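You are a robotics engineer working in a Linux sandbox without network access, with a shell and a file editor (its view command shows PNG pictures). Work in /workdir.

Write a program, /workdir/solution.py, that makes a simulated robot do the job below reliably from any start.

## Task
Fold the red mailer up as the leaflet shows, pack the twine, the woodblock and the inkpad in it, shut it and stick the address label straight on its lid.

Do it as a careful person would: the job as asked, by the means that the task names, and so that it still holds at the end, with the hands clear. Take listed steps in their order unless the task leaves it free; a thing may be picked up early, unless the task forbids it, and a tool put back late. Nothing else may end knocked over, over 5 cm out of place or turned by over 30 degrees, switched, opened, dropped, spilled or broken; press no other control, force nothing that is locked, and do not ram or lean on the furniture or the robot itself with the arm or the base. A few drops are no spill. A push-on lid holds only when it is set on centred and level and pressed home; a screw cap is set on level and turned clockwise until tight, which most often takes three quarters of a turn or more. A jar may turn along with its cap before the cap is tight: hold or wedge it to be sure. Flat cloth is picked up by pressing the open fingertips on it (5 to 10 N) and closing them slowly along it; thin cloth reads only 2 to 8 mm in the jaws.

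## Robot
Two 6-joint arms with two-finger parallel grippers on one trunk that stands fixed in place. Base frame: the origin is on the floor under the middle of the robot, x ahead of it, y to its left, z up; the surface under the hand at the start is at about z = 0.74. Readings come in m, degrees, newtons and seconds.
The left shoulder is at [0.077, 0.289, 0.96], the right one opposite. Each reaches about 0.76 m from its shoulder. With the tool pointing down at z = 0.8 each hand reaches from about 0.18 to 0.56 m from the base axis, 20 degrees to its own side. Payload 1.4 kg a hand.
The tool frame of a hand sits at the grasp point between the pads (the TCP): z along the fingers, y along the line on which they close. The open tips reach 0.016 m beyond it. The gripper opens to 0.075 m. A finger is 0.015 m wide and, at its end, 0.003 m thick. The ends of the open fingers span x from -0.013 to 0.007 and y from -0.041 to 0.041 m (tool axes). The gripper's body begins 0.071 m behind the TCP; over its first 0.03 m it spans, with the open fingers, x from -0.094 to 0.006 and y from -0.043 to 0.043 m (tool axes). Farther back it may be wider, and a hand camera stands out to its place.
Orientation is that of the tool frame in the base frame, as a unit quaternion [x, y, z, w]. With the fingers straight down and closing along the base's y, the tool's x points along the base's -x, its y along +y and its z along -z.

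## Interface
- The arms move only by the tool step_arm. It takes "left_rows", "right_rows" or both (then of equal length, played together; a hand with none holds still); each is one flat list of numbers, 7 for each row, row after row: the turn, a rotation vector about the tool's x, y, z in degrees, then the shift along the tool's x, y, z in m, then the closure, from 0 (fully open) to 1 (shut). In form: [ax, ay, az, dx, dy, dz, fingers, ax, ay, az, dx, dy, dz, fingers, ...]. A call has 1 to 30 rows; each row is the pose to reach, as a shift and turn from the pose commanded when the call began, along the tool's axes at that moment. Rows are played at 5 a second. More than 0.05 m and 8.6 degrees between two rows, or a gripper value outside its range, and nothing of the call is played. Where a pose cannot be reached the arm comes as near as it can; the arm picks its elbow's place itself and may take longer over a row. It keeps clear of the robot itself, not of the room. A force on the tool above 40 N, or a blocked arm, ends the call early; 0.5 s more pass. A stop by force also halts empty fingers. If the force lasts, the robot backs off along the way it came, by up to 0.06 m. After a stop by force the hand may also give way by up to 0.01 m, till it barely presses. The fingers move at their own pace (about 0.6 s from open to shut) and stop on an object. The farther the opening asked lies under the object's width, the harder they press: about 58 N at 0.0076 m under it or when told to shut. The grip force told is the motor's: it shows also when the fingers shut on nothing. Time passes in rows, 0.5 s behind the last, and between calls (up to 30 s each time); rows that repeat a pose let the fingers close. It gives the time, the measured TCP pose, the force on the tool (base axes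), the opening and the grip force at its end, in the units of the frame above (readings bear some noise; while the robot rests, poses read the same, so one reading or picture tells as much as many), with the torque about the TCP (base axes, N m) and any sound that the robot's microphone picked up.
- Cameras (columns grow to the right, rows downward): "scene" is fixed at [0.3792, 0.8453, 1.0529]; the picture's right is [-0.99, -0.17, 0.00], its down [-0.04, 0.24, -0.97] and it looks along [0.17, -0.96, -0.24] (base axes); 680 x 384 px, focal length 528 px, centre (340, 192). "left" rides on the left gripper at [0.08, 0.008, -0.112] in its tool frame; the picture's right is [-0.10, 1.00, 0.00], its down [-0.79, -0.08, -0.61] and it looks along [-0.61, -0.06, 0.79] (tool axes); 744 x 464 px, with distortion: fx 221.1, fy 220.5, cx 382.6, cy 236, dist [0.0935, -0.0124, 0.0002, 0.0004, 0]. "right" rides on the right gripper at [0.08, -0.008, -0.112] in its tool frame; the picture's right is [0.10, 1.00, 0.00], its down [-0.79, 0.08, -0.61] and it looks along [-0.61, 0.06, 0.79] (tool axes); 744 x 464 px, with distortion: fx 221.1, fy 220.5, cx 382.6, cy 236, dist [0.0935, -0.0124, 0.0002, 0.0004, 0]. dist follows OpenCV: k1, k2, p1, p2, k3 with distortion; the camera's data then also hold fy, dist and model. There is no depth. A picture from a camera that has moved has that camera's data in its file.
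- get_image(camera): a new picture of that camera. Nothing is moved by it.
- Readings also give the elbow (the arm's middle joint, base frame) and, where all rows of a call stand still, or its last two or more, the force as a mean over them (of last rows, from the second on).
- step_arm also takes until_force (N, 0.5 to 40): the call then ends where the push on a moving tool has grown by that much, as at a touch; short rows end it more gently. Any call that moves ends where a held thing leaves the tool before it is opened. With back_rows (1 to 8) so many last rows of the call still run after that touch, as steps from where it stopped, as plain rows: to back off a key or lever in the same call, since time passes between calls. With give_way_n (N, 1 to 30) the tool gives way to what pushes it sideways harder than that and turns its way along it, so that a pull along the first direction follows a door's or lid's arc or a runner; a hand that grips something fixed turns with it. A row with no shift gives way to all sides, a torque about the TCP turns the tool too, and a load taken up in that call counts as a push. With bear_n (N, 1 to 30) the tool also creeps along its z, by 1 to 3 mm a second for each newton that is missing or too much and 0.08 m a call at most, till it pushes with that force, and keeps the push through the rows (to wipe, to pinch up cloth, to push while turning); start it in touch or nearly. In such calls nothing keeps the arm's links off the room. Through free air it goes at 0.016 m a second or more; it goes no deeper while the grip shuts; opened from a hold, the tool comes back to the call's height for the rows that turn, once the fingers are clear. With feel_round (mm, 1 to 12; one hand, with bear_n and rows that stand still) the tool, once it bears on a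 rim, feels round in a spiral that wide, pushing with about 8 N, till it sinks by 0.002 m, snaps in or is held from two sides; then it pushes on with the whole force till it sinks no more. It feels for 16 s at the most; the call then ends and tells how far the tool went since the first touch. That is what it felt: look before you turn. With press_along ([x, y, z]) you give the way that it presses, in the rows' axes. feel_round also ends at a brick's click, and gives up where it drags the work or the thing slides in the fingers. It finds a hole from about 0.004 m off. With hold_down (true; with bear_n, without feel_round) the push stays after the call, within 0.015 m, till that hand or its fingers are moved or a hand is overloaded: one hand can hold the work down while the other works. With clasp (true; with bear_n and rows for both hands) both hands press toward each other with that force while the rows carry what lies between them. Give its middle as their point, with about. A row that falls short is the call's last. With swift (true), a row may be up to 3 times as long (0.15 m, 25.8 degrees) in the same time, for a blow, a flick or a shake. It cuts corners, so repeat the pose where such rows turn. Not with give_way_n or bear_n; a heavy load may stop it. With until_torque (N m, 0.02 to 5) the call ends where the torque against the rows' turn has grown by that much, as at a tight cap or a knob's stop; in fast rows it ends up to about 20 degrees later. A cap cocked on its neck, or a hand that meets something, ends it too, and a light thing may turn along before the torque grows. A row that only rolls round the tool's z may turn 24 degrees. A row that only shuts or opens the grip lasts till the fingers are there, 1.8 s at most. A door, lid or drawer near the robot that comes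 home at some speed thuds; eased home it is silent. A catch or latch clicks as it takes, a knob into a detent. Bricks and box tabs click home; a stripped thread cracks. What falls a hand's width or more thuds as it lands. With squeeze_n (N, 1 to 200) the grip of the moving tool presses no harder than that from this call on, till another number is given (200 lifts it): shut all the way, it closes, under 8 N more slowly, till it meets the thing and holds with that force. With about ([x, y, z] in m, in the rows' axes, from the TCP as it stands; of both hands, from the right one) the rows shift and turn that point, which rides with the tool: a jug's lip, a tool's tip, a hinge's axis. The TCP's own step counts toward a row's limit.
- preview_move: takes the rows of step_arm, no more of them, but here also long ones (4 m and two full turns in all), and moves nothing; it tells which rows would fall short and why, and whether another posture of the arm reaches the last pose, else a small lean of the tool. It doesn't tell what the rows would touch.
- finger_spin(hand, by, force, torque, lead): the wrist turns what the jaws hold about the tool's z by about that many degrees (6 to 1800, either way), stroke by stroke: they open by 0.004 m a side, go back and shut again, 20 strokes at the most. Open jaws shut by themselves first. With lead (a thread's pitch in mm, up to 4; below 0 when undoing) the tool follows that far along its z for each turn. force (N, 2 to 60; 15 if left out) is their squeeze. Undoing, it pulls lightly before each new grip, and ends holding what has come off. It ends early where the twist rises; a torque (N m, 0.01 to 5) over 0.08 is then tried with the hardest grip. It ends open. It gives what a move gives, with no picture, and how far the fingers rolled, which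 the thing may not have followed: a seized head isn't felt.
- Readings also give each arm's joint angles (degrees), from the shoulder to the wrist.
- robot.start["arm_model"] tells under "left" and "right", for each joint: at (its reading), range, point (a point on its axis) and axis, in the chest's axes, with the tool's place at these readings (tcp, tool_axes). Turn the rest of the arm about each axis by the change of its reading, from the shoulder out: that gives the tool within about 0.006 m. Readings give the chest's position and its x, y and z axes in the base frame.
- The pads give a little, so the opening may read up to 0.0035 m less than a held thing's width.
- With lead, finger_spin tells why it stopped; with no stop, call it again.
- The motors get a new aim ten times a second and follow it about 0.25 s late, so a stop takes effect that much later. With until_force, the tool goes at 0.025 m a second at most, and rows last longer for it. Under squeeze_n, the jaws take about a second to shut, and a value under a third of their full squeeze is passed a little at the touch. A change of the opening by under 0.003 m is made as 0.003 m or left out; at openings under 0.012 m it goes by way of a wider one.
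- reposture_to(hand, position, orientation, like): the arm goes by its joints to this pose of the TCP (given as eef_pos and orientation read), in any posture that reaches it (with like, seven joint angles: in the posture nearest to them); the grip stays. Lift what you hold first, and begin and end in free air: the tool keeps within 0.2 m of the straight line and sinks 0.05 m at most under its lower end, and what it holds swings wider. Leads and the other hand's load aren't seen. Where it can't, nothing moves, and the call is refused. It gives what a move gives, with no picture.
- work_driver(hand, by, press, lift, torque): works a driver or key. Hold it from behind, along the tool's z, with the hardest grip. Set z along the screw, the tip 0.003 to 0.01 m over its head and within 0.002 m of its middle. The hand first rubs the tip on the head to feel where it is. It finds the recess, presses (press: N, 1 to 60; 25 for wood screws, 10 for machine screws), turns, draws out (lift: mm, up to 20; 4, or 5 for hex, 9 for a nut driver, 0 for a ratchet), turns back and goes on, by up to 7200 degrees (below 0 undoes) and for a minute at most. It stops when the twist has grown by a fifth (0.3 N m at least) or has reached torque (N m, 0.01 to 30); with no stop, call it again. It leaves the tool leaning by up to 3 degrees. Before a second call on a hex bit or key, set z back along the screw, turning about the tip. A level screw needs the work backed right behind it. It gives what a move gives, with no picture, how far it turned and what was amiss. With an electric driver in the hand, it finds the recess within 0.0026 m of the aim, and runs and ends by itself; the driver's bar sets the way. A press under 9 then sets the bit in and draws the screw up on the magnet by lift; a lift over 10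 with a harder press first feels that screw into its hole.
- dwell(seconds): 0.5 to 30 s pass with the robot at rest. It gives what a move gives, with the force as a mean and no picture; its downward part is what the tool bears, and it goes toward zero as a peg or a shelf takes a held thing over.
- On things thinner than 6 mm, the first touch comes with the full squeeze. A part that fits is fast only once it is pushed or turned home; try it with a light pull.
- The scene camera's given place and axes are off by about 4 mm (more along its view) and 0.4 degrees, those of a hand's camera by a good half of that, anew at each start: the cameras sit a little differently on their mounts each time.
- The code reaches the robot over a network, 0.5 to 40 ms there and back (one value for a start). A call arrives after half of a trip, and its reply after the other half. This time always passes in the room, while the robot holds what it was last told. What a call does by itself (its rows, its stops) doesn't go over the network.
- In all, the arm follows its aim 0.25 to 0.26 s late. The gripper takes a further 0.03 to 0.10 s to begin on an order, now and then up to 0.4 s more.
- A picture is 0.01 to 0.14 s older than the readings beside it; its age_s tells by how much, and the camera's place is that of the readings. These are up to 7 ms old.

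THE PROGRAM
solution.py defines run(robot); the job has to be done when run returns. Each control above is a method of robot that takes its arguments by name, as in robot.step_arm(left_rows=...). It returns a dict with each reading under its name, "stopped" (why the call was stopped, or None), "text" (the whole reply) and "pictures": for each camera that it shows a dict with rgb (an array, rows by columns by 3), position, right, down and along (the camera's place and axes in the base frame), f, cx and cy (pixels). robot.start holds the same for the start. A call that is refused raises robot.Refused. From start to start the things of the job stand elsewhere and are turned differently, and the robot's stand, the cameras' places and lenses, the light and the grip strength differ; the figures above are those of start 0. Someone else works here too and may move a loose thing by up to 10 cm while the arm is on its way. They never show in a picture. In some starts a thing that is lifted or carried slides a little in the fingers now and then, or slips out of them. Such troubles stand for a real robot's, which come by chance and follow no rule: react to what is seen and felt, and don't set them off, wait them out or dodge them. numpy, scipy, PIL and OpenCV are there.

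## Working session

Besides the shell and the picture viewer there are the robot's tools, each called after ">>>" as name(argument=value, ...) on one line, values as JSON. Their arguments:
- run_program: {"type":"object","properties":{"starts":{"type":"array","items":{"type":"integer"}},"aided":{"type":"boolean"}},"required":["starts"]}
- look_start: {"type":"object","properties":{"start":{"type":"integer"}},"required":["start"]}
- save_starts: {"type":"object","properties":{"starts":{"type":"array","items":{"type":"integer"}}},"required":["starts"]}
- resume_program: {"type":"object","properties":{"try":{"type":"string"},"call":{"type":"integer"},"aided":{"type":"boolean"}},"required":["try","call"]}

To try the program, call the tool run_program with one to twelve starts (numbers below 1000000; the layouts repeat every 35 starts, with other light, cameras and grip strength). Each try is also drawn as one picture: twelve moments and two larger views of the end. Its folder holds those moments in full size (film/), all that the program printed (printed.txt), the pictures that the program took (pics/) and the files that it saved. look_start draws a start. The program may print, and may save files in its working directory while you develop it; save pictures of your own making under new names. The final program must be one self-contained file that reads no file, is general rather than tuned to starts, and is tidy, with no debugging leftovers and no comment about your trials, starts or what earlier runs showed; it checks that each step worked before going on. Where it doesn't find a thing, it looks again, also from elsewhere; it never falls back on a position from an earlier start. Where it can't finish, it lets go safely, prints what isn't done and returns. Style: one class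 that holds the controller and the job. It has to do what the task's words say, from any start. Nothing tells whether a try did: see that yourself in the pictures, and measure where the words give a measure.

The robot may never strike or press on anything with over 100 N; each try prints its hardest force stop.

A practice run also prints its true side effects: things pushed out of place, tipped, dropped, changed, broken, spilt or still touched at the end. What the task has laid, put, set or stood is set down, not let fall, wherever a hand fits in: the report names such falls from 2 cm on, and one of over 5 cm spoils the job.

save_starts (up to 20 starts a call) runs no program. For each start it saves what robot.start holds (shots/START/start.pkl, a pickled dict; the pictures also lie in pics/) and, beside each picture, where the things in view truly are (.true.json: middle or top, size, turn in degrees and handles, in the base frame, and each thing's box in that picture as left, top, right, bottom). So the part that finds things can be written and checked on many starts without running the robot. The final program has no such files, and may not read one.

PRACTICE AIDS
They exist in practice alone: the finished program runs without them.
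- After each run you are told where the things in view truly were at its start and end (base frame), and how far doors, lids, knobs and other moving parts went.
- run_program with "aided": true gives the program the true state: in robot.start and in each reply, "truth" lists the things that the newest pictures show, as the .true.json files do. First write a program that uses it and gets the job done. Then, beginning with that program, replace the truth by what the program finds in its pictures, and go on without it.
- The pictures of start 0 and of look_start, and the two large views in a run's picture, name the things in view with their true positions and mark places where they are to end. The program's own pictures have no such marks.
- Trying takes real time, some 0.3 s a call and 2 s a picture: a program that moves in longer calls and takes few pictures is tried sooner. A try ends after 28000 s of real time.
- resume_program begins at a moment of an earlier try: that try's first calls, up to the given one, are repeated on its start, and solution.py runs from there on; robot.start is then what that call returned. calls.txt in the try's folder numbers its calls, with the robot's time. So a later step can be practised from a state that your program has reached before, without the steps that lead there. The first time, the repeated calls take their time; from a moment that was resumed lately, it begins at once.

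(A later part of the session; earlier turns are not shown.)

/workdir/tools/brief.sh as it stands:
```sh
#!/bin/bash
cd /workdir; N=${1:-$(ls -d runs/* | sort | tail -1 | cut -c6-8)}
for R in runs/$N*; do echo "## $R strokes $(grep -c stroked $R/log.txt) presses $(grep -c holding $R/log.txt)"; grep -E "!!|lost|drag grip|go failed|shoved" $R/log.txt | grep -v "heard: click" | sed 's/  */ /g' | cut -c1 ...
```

>>> run_program(starts=[114,129,122,166,143,147,151,156,158,160,165,168], aided=true)

```text
start 114: the program ran to its end; ended at 906 s after 534 calls; force stops 1, the hardest at 46 N; side effects: none; picture: runs/090_start114/film.png
truly, at the start (base frame, m): red mailer middle [0.548, -0.07, 0.741], turned 115.0 degrees; twine middle [0.733, 0.188, 0.749], turned -88.0 degrees; red mailer inside top [0.544, -0.072, 0.743], turned 115.0 degrees; woodblock middle [0.604, 0.172, 0.749], turned 47.0 degrees; inkpad middle [0.401, 0.165, 0.749], turned -62.0 degrees; address label middle [0.442, -0.442, 0.815], turned -129.0 degrees; red mailer tuck flap middle [0.321, -0.174, 0.741], turned to -0.0 degrees (shut 90.0, open 0.0); red mailer left lid wing middle [0.434, -0.23, 0.741], turned to 0.0 degrees (shut 90.0, open 0.0); red mailer lid middle [0.394, -0.141, 0.741], turned to -0.0 degrees (shut 90.0, open 0.0); red mailer back wall middle [0.47, -0.106, 0.741], turned to -0.0 degrees (shut 90.0, open 0.0); red mailer left back ear middle [0.517, -0.205, 0.741], turned to 0.0 degrees (shut 90.0, open 0.0); red mailer right lid wing middle [0.352, -0.052, 0.741], turned to 0.0 degrees (shut 90.0, open 0.0); red mailer right back ear middle [0.425, -0.005, 0.741], turned to 0.0 degrees (shut 90.0, open 0.0); red mailer left outer wall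 middle [0.597, -0.177, 0.741], turned to -0.0 degrees (shut 90.0, open 0.0); red mailer left wall top middle [0.61, -0.206, 0.741], turned to 0.0 degrees (shut 90.0, open 0.0); label feeder middle [0.475, -0.469, 0.777], turned -129.0 degrees
truly, at the end (base frame, m): red mailer middle [0.443, -0.001, 0.741], turned -51.0 degrees; address label middle [0.451, -0.016, 0.799], turned -50.0 degrees; label feeder middle [0.476, -0.469, 0.777], turned -129.0 degrees; red mailer left wall top middle [0.39, 0.065, 0.8], turned to 86.7 degrees (shut 90.0, open 0.0); red mailer left outer wall middle [0.387, 0.068, 0.771], turned to 89.5 degrees (shut 90.0, open 0.0); red mailer left inner wall middle [0.392, 0.062, 0.771], turned to 92.6 degrees (shut 90.0, open 0.0); red mailer right front ear middle [0.473, -0.087, 0.769], turned to 89.5 degrees (shut 90.0, open 0.0); red mailer right wall top middle [0.497, -0.067, 0.8], turned to 85.7 degrees (shut 90.0, open 0.0); red mailer front wall middle [0.4, -0.037, 0.77], turned to 89.4 degrees (shut 90.0, open 0.0); red mailer tuck flap middle [0.402, -0.035, 0.769], turned to 88.0 degrees (shut 90.0, open 0.0); red mailer right outer wall middle [0.5, -0.069, 0.771], turned to 89.5 degrees (shut 90.0, open 0.0); red mailer right inner wall middle [0.495, -0.064, 0.772], turned to 93.5 degrees (shut 90.0, open 0.0); red mailer lid middle [0.444, 0.0, 0.797], turned to 91.5 degrees (shut 90.0, open 0.0); red mailer back wall middle [0.487, 0.035, 0.771], turned to 90.9 degrees (shut 90.0, open 0.0)
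truly, parts that move: red mailer tuck flap turns from 90 (shut) to 0 (open) degrees: -0 at the start, -19.5 to 116 on the way, 88 at the end; red mailer left lid wing turns from 90 (shut) to 0 (open) degrees: 0 at the start, 0 to 172 on the way, 103.2 at the end; red mailer lid turns from 90 (shut) to 0 (open) degrees: -0 at the start, -39.8 to 91.5 on the way, 91.5 at the end; red mailer back wall turns from 90 (shut) to 0 (open) degrees: -0 at the start, -0.1 to 154.7 on the way, 90.9 at the end; red mailer left back ear turns from 90 (shut) to 0 (open) degrees: 0 at the start, -51 to 172 on the way, 89.5 at the end; red mailer right lid wing turns from 90 (shut) to 0 (open) degrees: 0 at the start, -1 to 172 on the way, 102 at the end; red mailer right back ear turns from 90 (shut) to 0 (open) degrees: 0 at the start, -51 to 164.6 on the way, 89.5 at the end; red mailer left outer wall turns from 90 (shut) to 0 (open) degrees: -0 at the start, -0.1 to 90.5 on the way, 89.5 at the end

start 129: the program ran to its end; ended at 866 s after 513 calls; force stops 0; side effects: none; picture: runs/090_start129/film.png
truly, at the start (base frame, m): red mailer middle [0.406, 0.137, 0.741], turned -126.0 degrees; twine middle [0.354, 0.357, 0.749], turned -175.0 degrees; red mailer inside top [0.409, 0.135, 0.743], turned -126.0 degrees; woodblock middle [0.438, 0.339, 0.749], turned 27.0 degrees; inkpad middle [0.654, 0.29, 0.749], turned 146.0 degrees; address label middle [0.334, -0.224, 0.815], turned -119.0 degrees; red mailer right inner wall middle [0.298, -0.009, 0.741], turned to 0.0 degrees (shut 90.0, open 0.0); red mailer right wall top middle [0.317, 0.016, 0.741], turned to 0.0 degrees (shut 90.0, open 0.0); red mailer right outer wall middle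 [0.336, 0.042, 0.741], turned to -0.0 degrees (shut 90.0, open 0.0); red mailer right front ear middle [0.273, 0.098, 0.741], turned to -0.0 degrees (shut 90.0, open 0.0); red mailer left front ear middle [0.403, 0.275, 0.741], turned to -0.0 degrees (shut 90.0, open 0.0); red mailer right back ear middle [0.408, -0.001, 0.741], turned to 0.0 degrees (shut 90.0, open 0.0); red mailer front wall middle [0.337, 0.187, 0.741], turned to 0.0 degrees (shut 90.0, open 0.0); red mailer left outer wall middle [0.475, 0.232, 0.741], turned to -0.0 degrees (shut 90.0, open 0.0); label feeder middle [0.372, -0.245, 0.777], turned -119.0 degrees; red mailer left wall top middle [0.494, 0.258, 0.741], turned to 0.0 degrees (shut 90.0, open 0.0)
truly, at the end (base frame, m): address label middle [0.437, -0.038, 0.799], turned -97.0 degrees; label feeder middle [0.372, -0.245, 0.777], turned -119.0 degrees; red mailer right wall top middle [0.427, -0.104, 0.8], turned to 80.2 degrees (shut 90.0, open 0.0); red mailer right outer wall middle [0.427, -0.107, 0.771], turned to 89.6 degrees (shut 90.0, open 0.0); red mailer right inner wall middle [0.428, -0.1, 0.772], turned to 99.0 degrees (shut 90.0, open 0.0); red mailer left wall top middle [0.446, 0.066, 0.8], turned to 84.5 degrees (shut 90.0, open 0.0); red mailer left outer wall middle [0.446, 0.069, 0.771], turned to 89.5 degrees (shut 90.0, open 0.0); red mailer left inner wall middle [0.445, 0.062, 0.772], turned to 94.8 degrees (shut 90.0, open 0.0); red mailer lid middle [0.437, -0.019, 0.797], turned to 91.5 degrees (shut 90.0, open 0.0); folded red t-shirt middle [0.445, -0.595, 0.771], turned -89.0 degrees; red mailer front wall middle [0.38, -0.013, 0.77], turned to 89.4 degrees (shut 90.0, open 0.0); folded red t-shirt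 middle [0.455, -0.591, 0.75], turned -91.0 degrees; red mailer back wall middle [0.492, -0.025, 0.771], turned to 90.9 degrees (shut 90.0, open 0.0)
truly, parts that move: red mailer right inner wall turns from 90 (shut) to 0 (open) degrees: 0 at the start, 0 to 111.4 on the way, 99 at the end; red mailer right wall top turns from 90 (shut) to 0 (open) degrees: 0 at the start, 0 to 99.5 on the way, 80.2 at the end; red mailer right outer wall turns from 90 (shut) to 0 (open) degrees: -0 at the start, -0 to 90.4 on the way, 89.6 at the end; red mailer right front ear turns from 90 (shut) to 0 (open) degrees: -0 at the start, -48.3 to 157.6 on the way, 89.5 at the end; red mailer left front ear turns from 90 (shut) to 0 (open) degrees: -0 at the start, -20.6 to 162.9 on the way, 89.5 at the end; red mailer right back ear turns from 90 (shut) to 0 (open) degrees: 0 at the start, -57.7 to 171.5 on the way, 89.5 at the end; red mailer front wall turns from 90 (shut) to 0 (open) degrees: 0 at the start, 0 to 154.1 on the way, 89.4 at the end; red mailer left outer wall turns from 90 (shut) to 0 (open) degrees: -0 at the start, -0 to 90.5 on the way, 89.5 at the end

start 122: the program ran to its end; ended at 845 s after 504 calls; force stops 0; side effects: none; picture: runs/090_start122/film.png
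truly, at the start (base frame, m): red mailer middle [0.494, -0.114, 0.741], turned 107.0 degrees; twine middle [0.336, 0.066, 0.749], turned -17.0 degrees; red mailer inside top [0.491, -0.115, 0.743], turned 107.0 degrees; woodblock middle [0.423, 0.191, 0.749], turned 118.0 degrees; inkpad middle [0.584, 0.114, 0.749], turned -151.0 degrees; address label middle [0.429, -0.405, 0.815], turned -118.0 degrees; red mailer tuck flap middle [0.256, -0.187, 0.741], turned to -0.0 degrees (shut 90.0, open 0.0); red mailer lid middle [0.332, -0.164, 0.741], turned to -0.0 degrees (shut 90.0, open 0.0); red mailer right lid wing middle [0.303, -0.07, 0.741], turned to 0.0 degrees (shut 90.0, open 0.0); red mailer left lid wing middle [0.36, -0.258, 0.741], turned to 0.0 degrees (shut 90.0, open 0.0); red mailer back wall middle [0.412, -0.139, 0.741], turned to -0.0 degrees (shut 90.0, open 0.0); red mailer right back ear middle [0.382, -0.034, 0.741], turned to 0.0 degrees (shut 90.0, open 0.0); red mailer left back ear middle [0.446, -0.244, 0.741], turned to 0.0 degrees (shut 90.0, open 0.0); red mailer right outer wall middle [0.46, -0.002, 0.741], turned to -0.0 degrees (shut 90.0, open 0.0); red mailer left outer wall middle [0.529, -0.227, 0.741], turned to -0.0 degrees (shut 90.0, open 0.0); red mailer right wall top middle [0.451, 0.029, 0.741], turned to 0.0 degrees (shut 90.0, open 0.0)
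truly, at the end (base frame, m): red mailer middle [0.44, -0.008, 0.741], turned -50.0 degrees; address label middle [0.453, -0.023, 0.799], turned -51.0 degrees; label feeder middle [0.467, -0.426, 0.777], turned -118.0 degrees; red mailer left wall top middle [0.386, 0.058, 0.8], turned to 84.6 degrees (shut 90.0, open 0.0); red mailer left outer wall middle [0.384, 0.06, 0.771], turned to 89.5 degrees (shut 90.0, open 0.0); red mailer right front ear middle [0.47, -0.094, 0.769], turned to 89.5 degrees (shut 90.0, open 0.0); red mailer left inner wall middle [0.388, 0.055, 0.772], turned to 94.7 degrees (shut 90.0, open 0.0); red mailer right wall top middle [0.495, -0.073, 0.8], turned to 81.3 degrees (shut 90.0, open 0.0); red mailer front wall middle [0.397, -0.044, 0.77], turned to 89.4 degrees (shut 90.0, open 0.0); red mailer tuck flap middle [0.399, -0.042, 0.769], turned to 88.0 degrees (shut 90.0, open 0.0); red mailer right outer wall middle [0.497, -0.076, 0.771], turned to 89.6 degrees (shut 90.0, open 0.0); red mailer right inner wall middle [0.492, -0.07, 0.772], turned to 97.9 degrees (shut 90.0, open 0.0); red mailer lid middle [0.441, -0.007, 0.797], turned to 91.5 degrees (shut 90.0, open 0.0); red mailer back wall middle [0.483, 0.028, 0.771], turned to 90.9 degrees (shut 90.0, open 0.0); folded red t-shirt middle [0.495, -0.644, 0.771], turned -89.0 degrees; folded red t-shirt middle [0.505, -0.64, 0.75], turned -91.0 degrees
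truly, parts that move: red mailer tuck flap turns from 90 (shut) to 0 (open) degrees: -0 at the start, -19.8 to 116 on the way, 88 at the end; red mailer lid turns from 90 (shut) to 0 (open) degrees: -0 at the start, -31.7 to 91.5 on the way, 91.5 at the end; red mailer right lid wing turns from 90 (shut) to 0 (open) degrees: 0 at the start, -1.1 to 172 on the way, 102 at the end; red mailer left lid wing turns from 90 (shut) to 0 (open) degrees: 0 at the start, 0 to 172 on the way, 103.3 at the end; red mailer back wall turns from 90 (shut) to 0 (open) degrees: -0 at the start, -0.1 to 149.4 on the way, 90.9 at the end; red mailer right back ear turns from 90 (shut) to 0 (open) degrees: 0 at the start, -31 to 154.4 on the way, 89.5 at the end; red mailer left back ear turns from 90 (shut) to 0 (open) degrees: 0 at the start, -31 to 172 on the way, 89.5 at the end; red mailer right outer wall turns from 90 (shut) to 0 (open) degrees: -0 at the start, -0 to 90.5 on the way, 89.6 at the end

start 166: the program ran to its end; ended at 584 s after 348 calls; force stops 4, the hardest at 51 N; side effects: kit box front is still touched; picture: runs/090_start166/film.png
truly, at the start (base frame, m): red mailer middle [0.421, 0.083, 0.741], turned -61.0 degrees; twine middle [0.221, 0.311, 0.749], turned 142.0 degrees; red mailer inside top [0.424, 0.085, 0.743], turned -61.0 degrees; woodblock middle [0.43, 0.366, 0.749], turned 90.0 degrees; inkpad middle [0.431, 0.291, 0.749], turned -20.0 degrees; address label middle [0.505, -0.259, 0.815], turned -63.0 degrees; red mailer left inner wall middle [0.332, 0.241, 0.741], turned to 0.0 degrees (shut 90.0, open 0.0); red mailer left wall top middle [0.347, 0.213, 0.741], turned to 0.0 degrees (shut 90.0, open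 0.0); red mailer front wall middle [0.346, 0.041, 0.741], turned to 0.0 degrees (shut 90.0, open 0.0); red mailer left outer wall middle [0.363, 0.185, 0.741], turned to -0.0 degrees (shut 90.0, open 0.0); red mailer left front ear middle [0.293, 0.137, 0.741], turned to -0.0 degrees (shut 90.0, open 0.0); red mailer right front ear middle [0.401, -0.054, 0.741], turned to -0.0 degrees (shut 90.0, open 0.0); red mailer left back ear middle [0.44, 0.22, 0.741], turned to 0.0 degrees (shut 90.0, open 0.0); red mailer right outer wall middle [0.478, -0.02, 0.741], turned to -0.0 degrees (shut 90.0, open 0.0); red mailer left lid wing middle [0.521, 0.252, 0.741], turned to 0.0 degrees (shut 90.0, open 0.0); red mailer right wall top middle [0.494, -0.048, 0.741], turned to 0.0 degrees (shut 90.0, open 0.0)
truly, at the end (base frame, m): red mailer middle [0.409, 0.161, 0.742], turned -85.0 degrees; twine middle [0.378, 0.411, 0.749], turned 162.0 degrees; red mailer inside top [0.413, 0.162, 0.743], turned -85.0 degrees; address label middle [0.505, -0.259, 0.815], turned -63.0 degrees; red mailer right inner wall middle [0.418, 0.055, 0.801], turned to 66.9 degrees (shut 90.0, open 0.0); red mailer left front ear middle [0.343, 0.266, 0.769], turned to -0.7 degrees (shut 90.0, open 0.0); red mailer front wall middle [0.353, 0.156, 0.77], turned to 91.0 degrees (shut 90.0, open 0.0); red mailer right wall top middle [0.42, 0.03, 0.784], turned to 41.4 degrees (shut 90.0, open 0.0); red mailer right front ear middle [0.385, 0.074, 0.769], turned to 89.5 degrees (shut 90.0, open 0.0); red mailer right outer wall middle [0.418, 0.052, 0.761], turned to 42.5 degrees (shut 90.0, open 0.0); red mailer right back ear middle [0.454, 0.075, 0.773], turned to 78.0 degrees (shut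 90.0, open 0.0); red mailer left outer wall middle [0.398, 0.278, 0.742], turned to 0.7 degrees (shut 90.0, open 0.0); red mailer right lid wing middle [0.497, 0.071, 0.853], turned to -0.3 degrees (shut 90.0, open 0.0); red mailer left wall top middle [0.396, 0.311, 0.742], turned to 1.1 degrees (shut 90.0, open 0.0); red mailer left back ear middle [0.46, 0.276, 0.769], turned to -0.7 degrees (shut 90.0, open 0.0); red mailer back wall middle [0.47, 0.167, 0.77], turned to 80.7 degrees (shut 90.0, open 0.0)
truly, parts that move: red mailer left inner wall turns from 90 (shut) to 0 (open) degrees: 0 at the start, 0 to 0.1 on the way, 0.1 at the end; red mailer left wall top turns from 90 (shut) to 0 (open) degrees: 0 at the start, 0 to 2.7 on the way, 1.1 at the end; red mailer front wall turns from 90 (shut) to 0 (open) degrees: 0 at the start, 0 to 141.8 on the way, 91 at the end; red mailer left outer wall turns from 90 (shut) to 0 (open) degrees: -0 at the start, -0 to 2.5 on the way, 0.7 at the end; red mailer left front ear turns from 90 (shut) to 0 (open) degrees: -0 at the start, -11 to 0.1 on the way, -0.7 at the end; red mailer right front ear turns from 90 (shut) to 0 (open) degrees: -0 at the start, -11 to 161.2 on the way, 89.5 at the end; red mailer left back ear turns from 90 (shut) to 0 (open) degrees: 0 at the start, -7.4 to 0.2 on the way, -0.7 at the end; red mailer right outer wall turns from 90 (shut) to 0 (open) degrees: -0 at the start, -1.1 to 90.4 on the way, 42.5 at the end

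start 143: the program ran to its end; ended at 857 s after 516 calls; force stops 0; side effects: none; picture: runs/090_start143/film.png
truly, at the start (base frame, m): red mailer middle [0.359, -0.118, 0.741], turned -93.0 degrees; twine middle [0.274, 0.153, 0.749], turned -117.0 degrees; red mailer inside top [0.363, -0.118, 0.743], turned -93.0 degrees; woodblock middle [0.401, 0.207, 0.749], turned 101.0 degrees; inkpad middle [0.562, 0.115, 0.749], turned 58.0 degrees; address label middle [0.489, -0.397, 0.815], turned -98.0 degrees; red mailer right outer wall middle [0.352, -0.235, 0.741], turned to -0.0 degrees (shut 90.0, open 0.0); red mailer right wall top middle [0.35, -0.267, 0.741], turned to 0.0 degrees (shut 90.0, open 0.0); red mailer right front ear middle [0.269, -0.223, 0.741], turned to -0.0 degrees (shut 90.0, open 0.0); red mailer front wall middle [0.274, -0.113, 0.741], turned to 0.0 degrees (shut 90.0, open 0.0); red mailer right back ear middle [0.437, -0.232, 0.741], turned to 0.0 degrees (shut 90.0, open 0.0); red mailer back wall middle [0.444, -0.122, 0.741], turned to -0.0 degrees (shut 90.0, open 0.0); red mailer right inner wall middle [0.349, -0.299, 0.741], turned to 0.0 degrees (shut 90.0, open 0.0); red mailer left outer wall middle [0.365, 0.0, 0.741], turned to -0.0 degrees (shut 90.0, open 0.0); red mailer right lid wing middle [0.523, -0.225, 0.741], turned to 0.0 degrees (shut 90.0, open 0.0); red mailer lid middle [0.528, -0.127, 0.741], turned to -0.0 degrees (shut 90.0, open 0.0)
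truly, at the end (base frame, m): red mailer middle [0.431, -0.013, 0.741], turned -53.0 degrees; address label middle [0.44, -0.027, 0.799], turned -53.0 degrees; label feeder middle [0.531, -0.404, 0.777], turned -98.0 degrees; red mailer left wall top middle [0.38, 0.055, 0.8], turned to 85.3 degrees (shut 90.0, open 0.0); red mailer right front ear middle [0.457, -0.1, 0.769], turned to 89.5 degrees (shut 90.0, open 0.0); red mailer left outer wall middle [0.378, 0.058, 0.771], turned to 89.5 degrees (shut 90.0, open 0.0); red mailer right wall top middle [0.482, -0.081, 0.8], turned to 81.5 degrees (shut 90.0, open 0.0); red mailer left inner wall middle [0.382, 0.052, 0.772], turned to 94.0 degrees (shut 90.0, open 0.0); red mailer front wall middle [0.386, -0.047, 0.77], turned to 89.4 degrees (shut 90.0, open 0.0); red mailer tuck flap middle [0.388, -0.046, 0.769], turned to 88.1 degrees (shut 90.0, open 0.0); red mailer right outer wall middle [0.484, -0.084, 0.771], turned to 89.6 degrees (shut 90.0, open 0.0); red mailer right inner wall middle [0.48, -0.078, 0.772], turned to 97.7 degrees (shut 90.0, open 0.0); red mailer lid middle [0.431, -0.013, 0.797], turned to 91.4 degrees (shut 90.0, open 0.0); red mailer back wall middle [0.476, 0.02, 0.771], turned to 91.0 degrees (shut 90.0, open 0.0); folded red t-shirt middle [0.395, -0.695, 0.771], turned -89.0 degrees; folded red t-shirt middle [0.405, -0.691, 0.75], turned -91.0 degrees
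truly, parts that move: red mailer right outer wall turns from 90 (shut) to 0 (open) degrees: -0 at the start, -0 to 90.5 on the way, 89.6 at the end; red mailer right wall top turns from 90 (shut) to 0 (open) degrees: 0 at the start, 0 to 89.8 on the way, 81.5 at the end; red mailer right front ear turns from 90 (shut) to 0 (open) degrees: -0 at the start, -37.2 to 164.3 on the way, 89.5 at the end; red mailer front wall turns from 90 (shut) to 0 (open) degrees: 0 at the start, 0 to 151.3 on the way, 89.4 at the end; red mailer right back ear turns from 90 (shut) to 0 (open) degrees: 0 at the start, -33.2 to 156.6 on the way, 89.5 at the end; red mailer back wall turns from 90 (shut) to 0 (open) degrees: -0 at the start, -0.1 to 150 on the way, 91 at the end; red mailer right inner wall turns from 90 (shut) to 0 (open) degrees: 0 at the start, 0 to 103.8 on the way, 97.7 at the end; red mailer left outer wall turns from 90 (shut) to 0 (open) degrees: -0 at the start, -0 to 90.5 on the way, 89.5 at the end

start 147: the program ran to its end; ended at 773 s after 478 calls; force stops 0; side effects: none; picture: runs/090_start147/film.png
truly, at the start (base frame, m): red mailer middle [0.518, -0.2, 0.741], turned 38.0 degrees; twine middle [0.707, 0.089, 0.749], turned -27.0 degrees; red mailer inside top [0.516, -0.197, 0.743], turned 38.0 degrees; woodblock middle [0.548, 0.237, 0.749], turned 62.0 degrees; inkpad middle [0.65, 0.207, 0.749], turned 66.0 degrees; address label middle [0.68, -0.42, 0.815], turned -129.0 degrees; red mailer left back ear middle [0.38, -0.201, 0.741], turned to 0.0 degrees (shut 90.0, open 0.0); red mailer left lid wing middle [0.336, -0.126, 0.741], turned to 0.0 degrees (shut 90.0, open 0.0); red mailer left wall top middle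 [0.4, -0.292, 0.741], turned to 0.0 degrees (shut 90.0, open 0.0); red mailer left inner wall middle [0.375, -0.312, 0.741], turned to 0.0 degrees (shut 90.0, open 0.0); red mailer left outer wall middle [0.426, -0.272, 0.741], turned to -0.0 degrees (shut 90.0, open 0.0); red mailer back wall middle [0.466, -0.132, 0.741], turned to -0.0 degrees (shut 90.0, open 0.0); red mailer lid middle [0.414, -0.066, 0.741], turned to -0.0 degrees (shut 90.0, open 0.0); red mailer left front ear middle [0.484, -0.334, 0.741], turned to -0.0 degrees (shut 90.0, open 0.0); red mailer tuck flap middle [0.364, -0.003, 0.741], turned to -0.0 degrees (shut 90.0, open 0.0); red mailer front wall middle [0.571, -0.267, 0.741], turned to 0.0 degrees (shut 90.0, open 0.0)
truly, at the end (base frame, m): address label middle [0.458, -0.022, 0.799], turned -90.0 degrees; red mailer left wall top middle [0.458, 0.092, 0.8], turned to 85.2 degrees (shut 90.0, open 0.0); red mailer left outer wall middle [0.458, 0.096, 0.771], turned to 89.5 degrees (shut 90.0, open 0.0); red mailer right wall top middle [0.462, -0.078, 0.8], turned to 78.5 degrees (shut 90.0, open 0.0); red mailer left inner wall middle [0.458, 0.088, 0.772], turned to 94.0 degrees (shut 90.0, open 0.0); red mailer right outer wall middle [0.462, -0.081, 0.771], turned to 89.6 degrees (shut 90.0, open 0.0); red mailer right inner wall middle [0.462, -0.074, 0.772], turned to 100.7 degrees (shut 90.0, open 0.0); red mailer front wall middle [0.403, 0.006, 0.77], turned to 89.4 degrees (shut 90.0, open 0.0); red mailer lid middle [0.46, 0.007, 0.797], turned to 91.5 degrees (shut 90.0, open 0.0); label feeder middle [0.714, -0.447, 0.777], turned -129.0 degrees
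truly, parts that move: red mailer left back ear turns from 90 (shut) to 0 (open) degrees: 0 at the start, -31.2 to 172 on the way, 89.5 at the end; red mailer left lid wing turns from 90 (shut) to 0 (open) degrees: 0 at the start, 0 to 172 on the way, 103.3 at the end; red mailer left wall top turns from 90 (shut) to 0 (open) degrees: 0 at the start, 0 to 99 on the way, 85.2 at the end; red mailer left inner wall turns from 90 (shut) to 0 (open) degrees: 0 at the start, 0 to 110.4 on the way, 94 at the end; red mailer left outer wall turns from 90 (shut) to 0 (open) degrees: -0 at the start, -1.9 to 90.5 on the way, 89.5 at the end; red mailer back wall turns from 90 (shut) to 0 (open) degrees: -0 at the start, -0.1 to 149.4 on the way, 90.9 at the end; red mailer lid turns from 90 (shut) to 0 (open) degrees: -0 at the start, -32.2 to 91.5 on the way, 91.5 at the end; red mailer left front ear turns from 90 (shut) to 0 (open) degrees: -0 at the start, -36.2 to 163.3 on the way, 89.5 at the end

start 151: the program ran to its end; ended at 844 s after 518 calls; force stops 0; side effects: none; picture: runs/090_start151/film.png
truly, at the start (base frame, m): red mailer middle [0.478, -0.038, 0.741], turned -52.0 degrees; twine middle [0.271, 0.212, 0.749], turned -70.0 degrees; red mailer inside top [0.481, -0.035, 0.743], turned -52.0 degrees; woodblock middle [0.447, 0.232, 0.749], turned -10.0 degrees; inkpad middle [0.253, 0.021, 0.749], turned 88.0 degrees; address label middle [0.5, -0.398, 0.815], turned -128.0 degrees; red mailer front wall middle [0.411, -0.09, 0.741], turned to 0.0 degrees (shut 90.0, open 0.0); red mailer right front ear middle [0.479, -0.176, 0.741], turned to -0.0 degrees (shut 90.0, open 0.0); red mailer left inner wall middle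 [0.365, 0.105, 0.741], turned to 0.0 degrees (shut 90.0, open 0.0); red mailer left wall top middle [0.385, 0.08, 0.741], turned to 0.0 degrees (shut 90.0, open 0.0); red mailer left outer wall middle [0.405, 0.055, 0.741], turned to -0.0 degrees (shut 90.0, open 0.0); red mailer left front ear middle [0.344, -0.004, 0.741], turned to -0.0 degrees (shut 90.0, open 0.0); red mailer right outer wall middle [0.55, -0.13, 0.741], turned to -0.0 degrees (shut 90.0, open 0.0); red mailer left back ear middle [0.476, 0.101, 0.741], turned to 0.0 degrees (shut 90.0, open 0.0); red mailer right wall top middle [0.57, -0.155, 0.741], turned to 0.0 degrees (shut 90.0, open 0.0); red mailer right inner wall middle [0.59, -0.18, 0.741], turned to 0.0 degrees (shut 90.0, open 0.0)
truly, at the end (base frame, m): red mailer middle [0.435, -0.033, 0.741], turned -52.0 degrees; address label middle [0.44, -0.048, 0.799], turned -53.0 degrees; label feeder middle [0.534, -0.425, 0.777], turned -128.0 degrees; red mailer right front ear middle [0.462, -0.119, 0.769], turned to 89.5 degrees (shut 90.0, open 0.0); red mailer right wall top middle [0.487, -0.1, 0.8], turned to 80.1 degrees (shut 90.0, open 0.0); red mailer front wall middle [0.39, -0.068, 0.77], turned to 89.4 degrees (shut 90.0, open 0.0); red mailer tuck flap middle [0.392, -0.066, 0.769], turned to 88.0 degrees (shut 90.0, open 0.0); red mailer left wall top middle [0.382, 0.034, 0.8], turned to 84.3 degrees (shut 90.0, open 0.0); red mailer right outer wall middle [0.489, -0.102, 0.771], turned to 89.6 degrees (shut 90.0, open 0.0); red mailer right inner wall middle [0.485, -0.097, 0.772], turned to 99.1 degrees (shut 90.0, open 0.0); red mailer left outer wall middle [0.38, 0.037, 0.771], turned to 89.5 degrees (shut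 90.0, open 0.0); red mailer left inner wall middle [0.384, 0.031, 0.772], turned to 95.0 degrees (shut 90.0, open 0.0); red mailer lid middle [0.435, -0.032, 0.797], turned to 91.5 degrees (shut 90.0, open 0.0); red mailer back wall middle [0.479, 0.002, 0.771], turned to 90.9 degrees (shut 90.0, open 0.0); folded red t-shirt middle [0.395, -0.695, 0.771], turned -89.0 degrees; folded red t-shirt middle [0.405, -0.691, 0.75], turned -91.0 degrees
truly, parts that move: red mailer front wall turns from 90 (shut) to 0 (open) degrees: 0 at the start, 0 to 151.8 on the way, 89.4 at the end; red mailer right front ear turns from 90 (shut) to 0 (open) degrees: -0 at the start, -38.8 to 164.3 on the way, 89.5 at the end; red mailer left inner wall turns from 90 (shut) to 0 (open) degrees: 0 at the start, 0 to 110.8 on the way, 95 at the end; red mailer left wall top turns from 90 (shut) to 0 (open) degrees: 0 at the start, 0 to 99 on the way, 84.3 at the end; red mailer left outer wall turns from 90 (shut) to 0 (open) degrees: -0 at the start, -0 to 90.5 on the way, 89.5 at the end; red mailer left front ear turns from 90 (shut) to 0 (open) degrees: -0 at the start, -38.8 to 164.7 on the way, 89.5 at the end; red mailer right outer wall turns from 90 (shut) to 0 (open) degrees: -0 at the start, -1.1 to 90.5 on the way, 89.6 at the end; red mailer left back ear turns from 90 (shut) to 0 (open) degrees: 0 at the start, -12.3 to 172 on the way, 89.5 at the end

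start 156: the program ran to its end; ended at 860 s after 514 calls; force stops 1, the hardest at 40 N; side effects: none; picture: runs/090_start156/film.png
truly, at the start (base frame, m): red mailer middle [0.421, -0.114, 0.741], turned -118.0 degrees; twine middle [0.291, 0.215, 0.749], turned 23.0 degrees; red mailer inside top [0.425, -0.116, 0.743], turned -118.0 degrees; woodblock middle [0.367, 0.164, 0.749], turned -63.0 degrees; inkpad middle [0.473, 0.183, 0.749], turned -129.0 degrees; address label middle [0.555, -0.447, 0.815], turned -78.0 degrees; red mailer left front ear middle [0.398, 0.022, 0.741], turned to -0.0 degrees (shut 90.0, open 0.0); folded red t-shirt middle [0.445, -0.695, 0.771], turned -89.0 degrees; red mailer front wall middle [0.346, -0.075, 0.741], turned to 0.0 degrees (shut 90.0, open 0.0); folded red t-shirt middle [0.455, -0.691, 0.75], turned -91.0 degrees; red mailer left wall top middle [0.491, 0.018, 0.741], turned to 0.0 degrees (shut 90.0, open 0.0); red mailer left outer wall middle [0.476, -0.011, 0.741], turned to -0.0 degrees (shut 90.0, open 0.0); red mailer left inner wall middle [0.506, 0.046, 0.741], turned to 0.0 degrees (shut 90.0, open 0.0); red mailer right inner wall middle [0.336, -0.275, 0.741], turned to 0.0 degrees (shut 90.0, open 0.0); red mailer right front ear middle [0.295, -0.172, 0.741], turned to -0.0 degrees (shut 90.0, open 0.0); red mailer left back ear middle [0.547, -0.057, 0.741], turned to 0.0 degrees (shut 90.0, open 0.0)
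truly, at the end (base frame, m): red mailer middle [0.438, -0.03, 0.741], turned -49.0 degrees; address label middle [0.448, -0.042, 0.799], turned -48.0 degrees; red mailer right front ear middle [0.47, -0.115, 0.769], turned to 89.6 degrees (shut 90.0, open 0.0); red mailer front wall middle [0.395, -0.067, 0.77], turned to 89.4 degrees (shut 90.0, open 0.0); red mailer right wall top middle [0.494, -0.094, 0.8], turned to 78.9 degrees (shut 90.0, open 0.0); red mailer tuck flap middle [0.398, -0.065, 0.769], turned to 88.0 degrees (shut 90.0, open 0.0); red mailer left wall top middle [0.382, 0.035, 0.8], turned to 88.5 degrees (shut 90.0, open 0.0); red mailer right outer wall middle [0.496, -0.096, 0.771], turned to 89.6 degrees (shut 90.0, open 0.0); red mailer right inner wall middle [0.491, -0.091, 0.772], turned to 100.2 degrees (shut 90.0, open 0.0); red mailer left outer wall middle [0.38, 0.037, 0.771], turned to 89.5 degrees (shut 90.0, open 0.0); red mailer left inner wall middle [0.385, 0.032, 0.771], turned to 90.8 degrees (shut 90.0, open 0.0); red mailer lid middle [0.439, -0.029, 0.797], turned to 91.5 degrees (shut 90.0, open 0.0); label feeder middle [0.597, -0.438, 0.777], turned -78.0 degrees; red mailer back wall middle [0.48, 0.007, 0.771], turned to 90.9 degrees (shut 90.0, open 0.0); folded red t-shirt middle [0.445, -0.695, 0.771], turned -89.0 degrees; folded red t-shirt middle [0.455, -0.691, 0.75], turned -91.0 degrees
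truly, parts that move: red mailer left front ear turns from 90 (shut) to 0 (open) degrees: -0 at the start, -37.2 to 167.1 on the way, 89.8 at the end; red mailer front wall turns from 90 (shut) to 0 (open) degrees: 0 at the start, 0 to 151.4 on the way, 89.4 at the end; red mailer left wall top turns from 90 (shut) to 0 (open) degrees: 0 at the start, 0 to 99 on the way, 88.5 at the end; red mailer left outer wall turns from 90 (shut) to 0 (open) degrees: -0 at the start, -0 to 90.5 on the way, 89.5 at the end; red mailer left inner wall turns from 90 (shut) to 0 (open) degrees: 0 at the start, 0 to 104.6 on the way, 90.8 at the end; red mailer right inner wall turns from 90 (shut) to 0 (open) degrees: 0 at the start, 0 to 111.4 on the way, 100.2 at the end; red mailer right front ear turns from 90 (shut) to 0 (open) degrees: -0 at the start, -37.2 to 169.1 on the way, 89.6 at the end; red mailer left back ear turns from 90 (shut) to 0 (open) degrees: 0 at the start, -29.7 to 172 on the way, 89.5 at the end

start 158: the program ran to its end; ended at 837 s after 505 calls; force stops 0; side effects: none; picture: runs/090_start158/film.png
truly, at the start (base frame, m): red mailer middle [0.412, -0.105, 0.741], turned -5.0 degrees; twine middle [0.256, 0.166, 0.749], turned -22.0 degrees; red mailer inside top [0.412, -0.101, 0.743], turned -5.0 degrees; woodblock middle [0.309, 0.249, 0.749], turned 77.0 degrees; inkpad middle [0.532, 0.226, 0.749], turned -88.0 degrees; address label middle [0.517, -0.427, 0.815], turned -65.0 degrees; red mailer left lid wing middle [0.328, 0.073, 0.741], turned to 0.0 degrees (shut 90.0, open 0.0); red mailer left front ear middle [0.296, -0.18, 0.741], turned to -0.0 degrees (shut 90.0, open 0.0); red mailer front wall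 middle [0.405, -0.19, 0.741], turned to 0.0 degrees (shut 90.0, open 0.0); red mailer left outer wall middle [0.295, -0.095, 0.741], turned to -0.0 degrees (shut 90.0, open 0.0); red mailer tuck flap middle [0.432, 0.144, 0.741], turned to -0.0 degrees (shut 90.0, open 0.0); red mailer lid middle [0.425, 0.064, 0.741], turned to -0.0 degrees (shut 90.0, open 0.0); red mailer left back ear middle [0.309, -0.012, 0.741], turned to 0.0 degrees (shut 90.0, open 0.0); red mailer left wall top middle [0.262, -0.093, 0.741], turned to 0.0 degrees (shut 90.0, open 0.0); red mailer left inner wall middle [0.231, -0.09, 0.741], turned to 0.0 degrees (shut 90.0, open 0.0); red mailer back wall middle [0.419, -0.019, 0.741], turned to -0.0 degrees (shut 90.0, open 0.0)
truly, at the end (base frame, m): red mailer middle [0.44, -0.033, 0.741], turned -51.0 degrees; address label middle [0.449, -0.043, 0.799], turned -51.0 degrees; red mailer right front ear middle [0.469, -0.12, 0.769], turned to 89.5 degrees (shut 90.0, open 0.0); label feeder middle [0.556, -0.408, 0.777], turned -65.0 degrees; red mailer right wall top middle [0.494, -0.099, 0.8], turned to 83.3 degrees (shut 90.0, open 0.0); red mailer front wall middle [0.396, -0.069, 0.77], turned to 89.4 degrees (shut 90.0, open 0.0); red mailer tuck flap middle [0.399, -0.067, 0.769], turned to 88.0 degrees (shut 90.0, open 0.0); red mailer left wall top middle [0.387, 0.033, 0.8], turned to 84.9 degrees (shut 90.0, open 0.0); red mailer right outer wall middle [0.496, -0.102, 0.771], turned to 89.6 degrees (shut 90.0, open 0.0); red mailer right inner wall middle [0.492, -0.097, 0.772], turned to 96.0 degrees (shut 90.0, open 0.0); red mailer left outer wall middle [0.384, 0.035, 0.771], turned to 89.5 degrees (shut 90.0,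 open 0.0); red mailer left inner wall middle [0.389, 0.03, 0.772], turned to 94.4 degrees (shut 90.0, open 0.0); red mailer lid middle [0.441, -0.033, 0.797], turned to 91.5 degrees (shut 90.0, open 0.0); folded red t-shirt middle [0.395, -0.645, 0.771], turned -89.0 degrees; red mailer back wall middle [0.484, 0.002, 0.771], turned to 90.9 degrees (shut 90.0, open 0.0); folded red t-shirt middle [0.405, -0.641, 0.75], turned -91.0 degrees
truly, parts that move: red mailer left lid wing turns from 90 (shut) to 0 (open) degrees: 0 at the start, 0 to 172 on the way, 103.3 at the end; red mailer left front ear turns from 90 (shut) to 0 (open) degrees: -0 at the start, -48.1 to 163.2 on the way, 89.5 at the end; red mailer front wall turns from 90 (shut) to 0 (open) degrees: 0 at the start, 0 to 154 on the way, 89.4 at the end; red mailer left outer wall turns from 90 (shut) to 0 (open) degrees: -0 at the start, -0 to 90.5 on the way, 89.5 at the end; red mailer tuck flap turns from 90 (shut) to 0 (open) degrees: -0 at the start, -18.7 to 116 on the way, 88 at the end; red mailer lid turns from 90 (shut) to 0 (open) degrees: -0 at the start, -38.4 to 91.5 on the way, 91.5 at the end; red mailer left back ear turns from 90 (shut) to 0 (open) degrees: 0 at the start, -46.8 to 172 on the way, 89.9 at the end; red mailer left wall top turns from 90 (shut) to 0 (open) degrees: 0 at the start, 0 to 99.1 on the way, 84.9 at the end

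start 160: the program ran to its end; ended at 967 s after 567 calls; force stops 0; side effects: none; picture: runs/090_start160/film.png
truly, at the start (base frame, m): red mailer middle [0.342, -0.207, 0.741], turned -93.0 degrees; twine middle [0.48, 0.134, 0.749], turned -164.0 degrees; red mailer inside top [0.346, -0.207, 0.743], turned -93.0 degrees; woodblock middle [0.263, 0.134, 0.749], turned -42.0 degrees; inkpad middle [0.42, 0.067, 0.749], turned 165.0 degrees; address label middle [0.237, -0.465, 0.815], turned -110.0 degrees; red mailer front wall middle [0.257, -0.203, 0.741], turned to 0.0 degrees (shut 90.0, open 0.0); red mailer right outer wall middle [0.337, -0.324, 0.741], turned to -0.0 degrees (shut 90.0, open 0.0); red mailer right front ear middle [0.253, -0.313, 0.741], turned to -0.0 degrees (shut 90.0, open 0.0); red mailer right wall top middle [0.335, -0.356, 0.741], turned to 0.0 degrees (shut 90.0, open 0.0); red mailer back wall middle [0.428, -0.211, 0.741], turned to -0.0 degrees (shut 90.0, open 0.0); red mailer right back ear middle [0.421, -0.32, 0.741], turned to 0.0 degrees (shut 90.0, open 0.0); red mailer right inner wall middle [0.334, -0.388, 0.741], turned to 0.0 degrees (shut 90.0, open 0.0); red mailer left front ear middle [0.263, -0.093, 0.741], turned to -0.0 degrees (shut 90.0, open 0.0); red mailer left outer wall middle [0.347, -0.089, 0.741], turned to -0.0 degrees (shut 90.0, open 0.0); red mailer left back ear middle [0.431, -0.101, 0.741], turned to 0.0 degrees (shut 90.0, open 0.0)
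truly, at the end (base frame, m): address label middle [0.378, -0.035, 0.799], turned -80.0 degrees; label feeder middle [0.292, -0.487, 0.777], turned -111.0 degrees; red mailer right wall top middle [0.387, -0.103, 0.8], turned to 80.8 degrees (shut 90.0, open 0.0); red mailer right outer wall middle [0.387, -0.106, 0.771], turned to 89.6 degrees (shut 90.0, open 0.0); red mailer right inner wall middle [0.387, -0.099, 0.772], turned to 98.4 degrees (shut 90.0, open 0.0); red mailer left wall top middle [0.376, 0.067, 0.8], turned to 84.6 degrees (shut 90.0, open 0.0); red mailer left outer wall middle [0.376, 0.07, 0.771], turned to 89.6 degrees (shut 90.0, open 0.0); red mailer left inner wall middle [0.376, 0.063, 0.772], turned to 94.6 degrees (shut 90.0, open 0.0); red mailer lid middle [0.382, -0.018, 0.797], turned to 91.4 degrees (shut 90.0, open 0.0); red mailer front wall middle [0.325, -0.022, 0.77], turned to 89.4 degrees (shut 90.0, open 0.0)
truly, parts that move: red mailer front wall turns from 90 (shut) to 0 (open) degrees: 0 at the start, 0 to 153.4 on the way, 89.4 at the end; red mailer right outer wall turns from 90 (shut) to 0 (open) degrees: -0 at the start, -0 to 90.4 on the way, 89.6 at the end; red mailer right front ear turns from 90 (shut) to 0 (open) degrees: -0 at the start, -46 to 161.2 on the way, 89.5 at the end; red mailer right wall top turns from 90 (shut) to 0 (open) degrees: 0 at the start, 0 to 99.5 on the way, 80.8 at the end; red mailer back wall turns from 90 (shut) to 0 (open) degrees: -0 at the start, -0.1 to 155.4 on the way, 91 at the end; red mailer right back ear turns from 90 (shut) to 0 (open) degrees: 0 at the start, -53.3 to 165.8 on the way, 89.5 at the end; red mailer right inner wall turns from 90 (shut) to 0 (open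) degrees: 0 at the start, 0 to 109.6 on the way, 98.4 at the end; red mailer left front ear turns from 90 (shut) to 0 (open) degrees: -0 at the start, -46 to 166.2 on the way, 89.8 at the end

start 165: the program ran to its end; ended at 868 s after 524 calls; force stops 0; side effects: none; picture: runs/090_start165/film.png
truly, at the start (base frame, m): red mailer middle [0.436, 0.001, 0.741], turned -109.0 degrees; twine middle [0.38, 0.253, 0.749], turned -106.0 degrees; red mailer inside top [0.44, 0.0, 0.743], turned -109.0 degrees; woodblock middle [0.511, 0.273, 0.749], turned 9.0 degrees; inkpad middle [0.488, 0.34, 0.749], turned -96.0 degrees; address label middle [0.412, -0.366, 0.815], turned -74.0 degrees; red mailer right front ear middle [0.322, -0.076, 0.741], turned to -0.0 degrees (shut 90.0, open 0.0); red mailer front wall middle [0.355, 0.028, 0.741], turned to 0.0 degrees (shut 90.0, open 0.0); red mailer right outer wall middle [0.399, -0.111, 0.741], turned to -0.0 degrees (shut 90.0, open 0.0); red mailer right wall top middle [0.389, -0.141, 0.741], turned to 0.0 degrees (shut 90.0, open 0.0); red mailer right inner wall middle [0.379, -0.171, 0.741], turned to 0.0 degrees (shut 90.0, open 0.0); red mailer left front ear middle [0.391, 0.132, 0.741], turned to -0.0 degrees (shut 90.0, open 0.0); red mailer right back ear middle [0.481, -0.13, 0.741], turned to 0.0 degrees (shut 90.0, open 0.0); red mailer back wall middle [0.517, -0.026, 0.741], turned to -0.0 degrees (shut 90.0, open 0.0); red mailer left outer wall middle [0.474, 0.112, 0.741], turned to -0.0 degrees (shut 90.0, open 0.0); red mailer left wall top middle [0.484, 0.143, 0.741], turned to 0.0 degrees (shut 90.0, open 0.0)
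truly, at the end (base frame, m): red mailer middle [0.444, -0.015, 0.741], turned -52.0 degrees; address label middle [0.45, -0.028, 0.799], turned -51.0 degrees; label feeder middle [0.453, -0.354, 0.777], turned -74.0 degrees; red mailer left wall top middle [0.391, 0.052, 0.8], turned to 85.9 degrees (shut 90.0, open 0.0); red mailer left outer wall middle [0.389, 0.055, 0.771], turned to 89.5 degrees (shut 90.0, open 0.0); red mailer right wall top middle [0.497, -0.081, 0.8], turned to 82.6 degrees (shut 90.0, open 0.0); red mailer left inner wall middle [0.393, 0.049, 0.771], turned to 93.4 degrees (shut 90.0, open 0.0); red mailer front wall middle [0.399, -0.05, 0.77], turned to 89.4 degrees (shut 90.0, open 0.0); red mailer tuck flap middle [0.402, -0.048, 0.769], turned to 88.0 degrees (shut 90.0, open 0.0); red mailer right outer wall middle [0.499, -0.084, 0.771], turned to 89.6 degrees (shut 90.0, open 0.0); red mailer right inner wall middle [0.494, -0.078, 0.772], turned to 96.6 degrees (shut 90.0, open 0.0); red mailer lid middle [0.444, -0.014, 0.797], turned to 91.5 degrees (shut 90.0, open 0.0); folded red t-shirt middle [0.445, -0.595, 0.771], turned -89.0 degrees; folded red t-shirt middle [0.455, -0.59, 0.75], turned -91.0 degrees; red mailer back wall middle [0.488, 0.02, 0.771], turned to 90.9 degrees (shut 90.0, open 0.0)
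truly, parts that move: red mailer right front ear turns from 90 (shut) to 0 (open) degrees: -0 at the start, -52.1 to 164.3 on the way, 89.5 at the end; red mailer front wall turns from 90 (shut) to 0 (open) degrees: 0 at the start, 0 to 155.3 on the way, 89.4 at the end; red mailer right outer wall turns from 90 (shut) to 0 (open) degrees: -0 at the start, -0.3 to 90.5 on the way, 89.6 at the end; red mailer right wall top turns from 90 (shut) to 0 (open) degrees: 0 at the start, 0 to 99.5 on the way, 82.6 at the end; red mailer right inner wall turns from 90 (shut) to 0 (open) degrees: 0 at the start, 0 to 109.9 on the way, 96.6 at the end; red mailer left front ear turns from 90 (shut) to 0 (open) degrees: -0 at the start, -52.1 to 161.6 on the way, 89.5 at the end; red mailer right back ear turns from 90 (shut) to 0 (open) degrees: 0 at the start, -61.1 to 166.1 on the way, 89.5 at the end; red mailer back wall turns from 90 (shut) to 0 (open) degrees: -0 at the start, -0.1 to 157.7 on the way, 90.9 at the end

start 168: the program ran to its end; ended at 855 s after 504 calls; force stops 0; side effects: none; picture: runs/090_start168/film.png
truly, at the start (base frame, m): red mailer middle [0.441, -0.16, 0.741], turned -82.0 degrees; twine middle [0.634, 0.035, 0.749], turned 131.0 degrees; red mailer inside top [0.445, -0.159, 0.743], turned -82.0 degrees; woodblock middle [0.477, 0.134, 0.749], turned 166.0 degrees; inkpad middle [0.361, 0.178, 0.749], turned -108.0 degrees; address label middle [0.54, -0.388, 0.815], turned -119.0 degrees; red mailer front wall middle [0.357, -0.172, 0.741], turned to 0.0 degrees (shut 90.0, open 0.0); red mailer right front ear middle [0.374, -0.28, 0.741], turned to -0.0 degrees (shut 90.0, open 0.0); red mailer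 left front ear middle [0.342, -0.063, 0.741], turned to -0.0 degrees (shut 90.0, open 0.0); red mailer right outer wall middle [0.458, -0.276, 0.741], turned to -0.0 degrees (shut 90.0, open 0.0); red mailer right wall top middle [0.463, -0.308, 0.741], turned to 0.0 degrees (shut 90.0, open 0.0); red mailer left outer wall middle [0.424, -0.043, 0.741], turned to -0.0 degrees (shut 90.0, open 0.0); red mailer right inner wall middle [0.468, -0.339, 0.741], turned to 0.0 degrees (shut 90.0, open 0.0); red mailer back wall middle [0.526, -0.147, 0.741], turned to -0.0 degrees (shut 90.0, open 0.0); red mailer left wall top middle [0.42, -0.011, 0.741], turned to 0.0 degrees (shut 90.0, open 0.0); red mailer right back ear middle [0.541, -0.256, 0.741], turned to 0.0 degrees (shut 90.0, open 0.0)
truly, at the end (base frame, m): red mailer middle [0.445, 0.003, 0.741], turned -70.0 degrees; address label middle [0.451, -0.017, 0.799], turned -70.0 degrees; red mailer left wall top middle [0.416, 0.083, 0.8], turned to 88.4 degrees (shut 90.0, open 0.0); red mailer left outer wall middle [0.415, 0.086, 0.771], turned to 89.5 degrees (shut 90.0, open 0.0); red mailer left inner wall middle [0.417, 0.08, 0.771], turned to 90.9 degrees (shut 90.0, open 0.0); red mailer right wall top middle [0.474, -0.077, 0.8], turned to 83.0 degrees (shut 90.0, open 0.0); label feeder middle [0.578, -0.41, 0.777], turned -119.0 degrees; red mailer right outer wall middle [0.475, -0.08, 0.771], turned to 89.6 degrees (shut 90.0, open 0.0); red mailer right inner wall middle [0.473, -0.073, 0.772], turned to 96.2 degrees (shut 90.0, open 0.0); red mailer front wall middle [0.392, -0.016, 0.77], turned to 89.4 degrees (shut 90.0, open 0.0); red mailer lid middle [0.446, 0.003, 0.797], turned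 to 91.5 degrees (shut 90.0, open 0.0)
truly, parts that move: red mailer front wall turns from 90 (shut) to 0 (open) degrees: 0 at the start, 0 to 148.3 on the way, 89.4 at the end; red mailer right front ear turns from 90 (shut) to 0 (open) degrees: -0 at the start, -27 to 166.3 on the way, 89.5 at the end; red mailer left front ear turns from 90 (shut) to 0 (open) degrees: -0 at the start, -9.1 to 165 on the way, 89.5 at the end; red mailer right outer wall turns from 90 (shut) to 0 (open) degrees: -0 at the start, -0 to 90.5 on the way, 89.6 at the end; red mailer right wall top turns from 90 (shut) to 0 (open) degrees: 0 at the start, 0 to 96.9 on the way, 83 at the end; red mailer left outer wall turns from 90 (shut) to 0 (open) degrees: -0 at the start, -0.1 to 90.5 on the way, 89.5 at the end; red mailer right inner wall turns from 90 (shut) to 0 (open) degrees: 0 at the start, 0 to 109.5 on the way, 96.2 at the end; red mailer back wall turns from 90 (shut) to 0 (open) degrees: -0 at the start, -0.1 to 151.9 on the way, 90.9 at the end
```

```bash
cd /workdir; bash tools/brief.sh | cut -c1-200 | sed 's/END real.*rel/rel/'
```

```text
## runs/090_start114 strokes 2 presses 2
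[587] drag grip: |l [-189 133 5] F[-1 4 1] g60.0/59
 !![836] stopped in row 5 (right hand): the force on the tool passed its limit at 46 N ; take_label<stick_label
[906] rel twi [57 58 12] -27 t0 woo [-0 55 12] 59 t0 ink [36 12 12] -29 t0 add [17 -3 59] 1 t2

## runs/090_start122 strokes 2 presses 2
[845] rel twi [20 27 12] 114 t0 woo [-28 -0 12] -91 t0 ink [21 -24 12] 0 t0 add [20 0 59] -1 t2

## runs/090_start129 strokes 3 presses 2
[866] rel twi [20 22 12] -5 t0 woo [-27 -4 12] 87 t0 ink [25 -27 12] -89 t0 add [19 3 59] -1 t2

## runs/090_start143 strokes 2 presses 2
[80] lost: |l [-327 24 53] F[1 3 -1] g62.1/0
[856] rel twi [20 24 12] 43 t0 woo [-32 -4 12] -91 t0 ink [23 -27 12] 90 t0 add [17 -1 59] 0 t3

## runs/090_start147 strokes 3 presses 2
[459] lost: Rtop 79 |box [441 12 -100 0] |l [-121 251 55] F[-1 -10 1] g75.0/0
[773] rel twi [19 25 12] 92 t0 woo [-31 -2 12] 89 t0 ink [24 -25 12] 179 t0 add [29 -3 59] -1 t

## runs/090_start151 strokes 2 presses 2
[608] lost: |l [-340 131 53] F[1 -7 1] g60.1/0
[844] rel twi [18 28 12] 90 t0 woo [-32 -3 12] 90 t0 ink [8 -37 12] -131 t0 add [15 -5 59] -1 t2

## runs/090_start156 strokes 3 presses 2
 !![287] stopped in row 12 (right hand): the force on the tool passed its limit at 40 N ; push_wall<raise_back<c
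[860] rel twi [21 28 12] -177 t0 woo [-29 2 12] 86 t0 ink [23 -22 12] -90 t0 add [16 -0 59] 1 t2

## runs/090_start158 strokes 2 presses 2
[837] rel twi [19 27 12] 148 t0 woo [-30 -0 12] 87 t0 ink [21 -23 12] 0 t0 add [13 1 59] 0 t2

## runs/090_start160 strokes 2 presses 2
[137] drag grip: |l [-334 -92 5] F[0 -0 0] g35.5/55
[789] shoved [-3 34 -8] [-17.8, 7.5, 6.2]
[804] shoved [-1 38 -8] [-8.3, 1.1, 9.2]
[950] shoved [2 -7 -18] [17.8, -6.3, 15.7]
[967] rel twi [17 25 12] -125 t0 woo [-33 -3 12] 87 t0 ink [18 -24 12] 89 t0 add [17 -4 59] 6 t2

## runs/090_start165 strokes 2 presses 2
[867] rel twi [23 -11 12] 179 t0 woo [-55 -28 12] 69 t0 ink [-10 -62 12] -109 t0 add [14 -3 59] 

## runs/090_start166 strokes 7 presses 3
[160] drag grip: |l [-297 -70 15] F[1 1 4] g20.3/2
[180] drag grip: |l [-300 -63 15] F[1 -1 2] g20.0/2
 !![361] stopped in row 14 (left hand): the force on the tool passed its limit at 40 N ; square_walls<chain<exp
 !![378] stopped in row 13 (left hand): the force on the tool passed its limit at 44 N ; square_walls<chain<exp
 !![395] stopped in row 14 (left hand): the force on the tool passed its limit at 48 N ; square_walls<chain<exp
 !![412] stopped in row 14 (left hand): the force on the tool passed its limit at 51 N ; square_walls<chain<exp
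[583] EXC Trouble('the tabs of the right wall would not click home') ['fold_right: self.fold_side(RIGHT, ([-50, -56.5, 23], 0, 27))', 'fold_side: self.seat(hand)', 'seat: raise Trouble(f"the tabs of t
[583] rel twi [-252 -9 9] -113 t0 woo [-211 116 9] 115 t0 ink [-175 194 9] -35 t0 add [427 59 75] 22 t0

## runs/090_start168 strokes 2 presses 2
[855] rel twi [20 26 12] 151 t0 woo [-30 -3 12] -90 t0 ink [24 -26 12] -2 t0 add [21 -1 59] 0 t3
```

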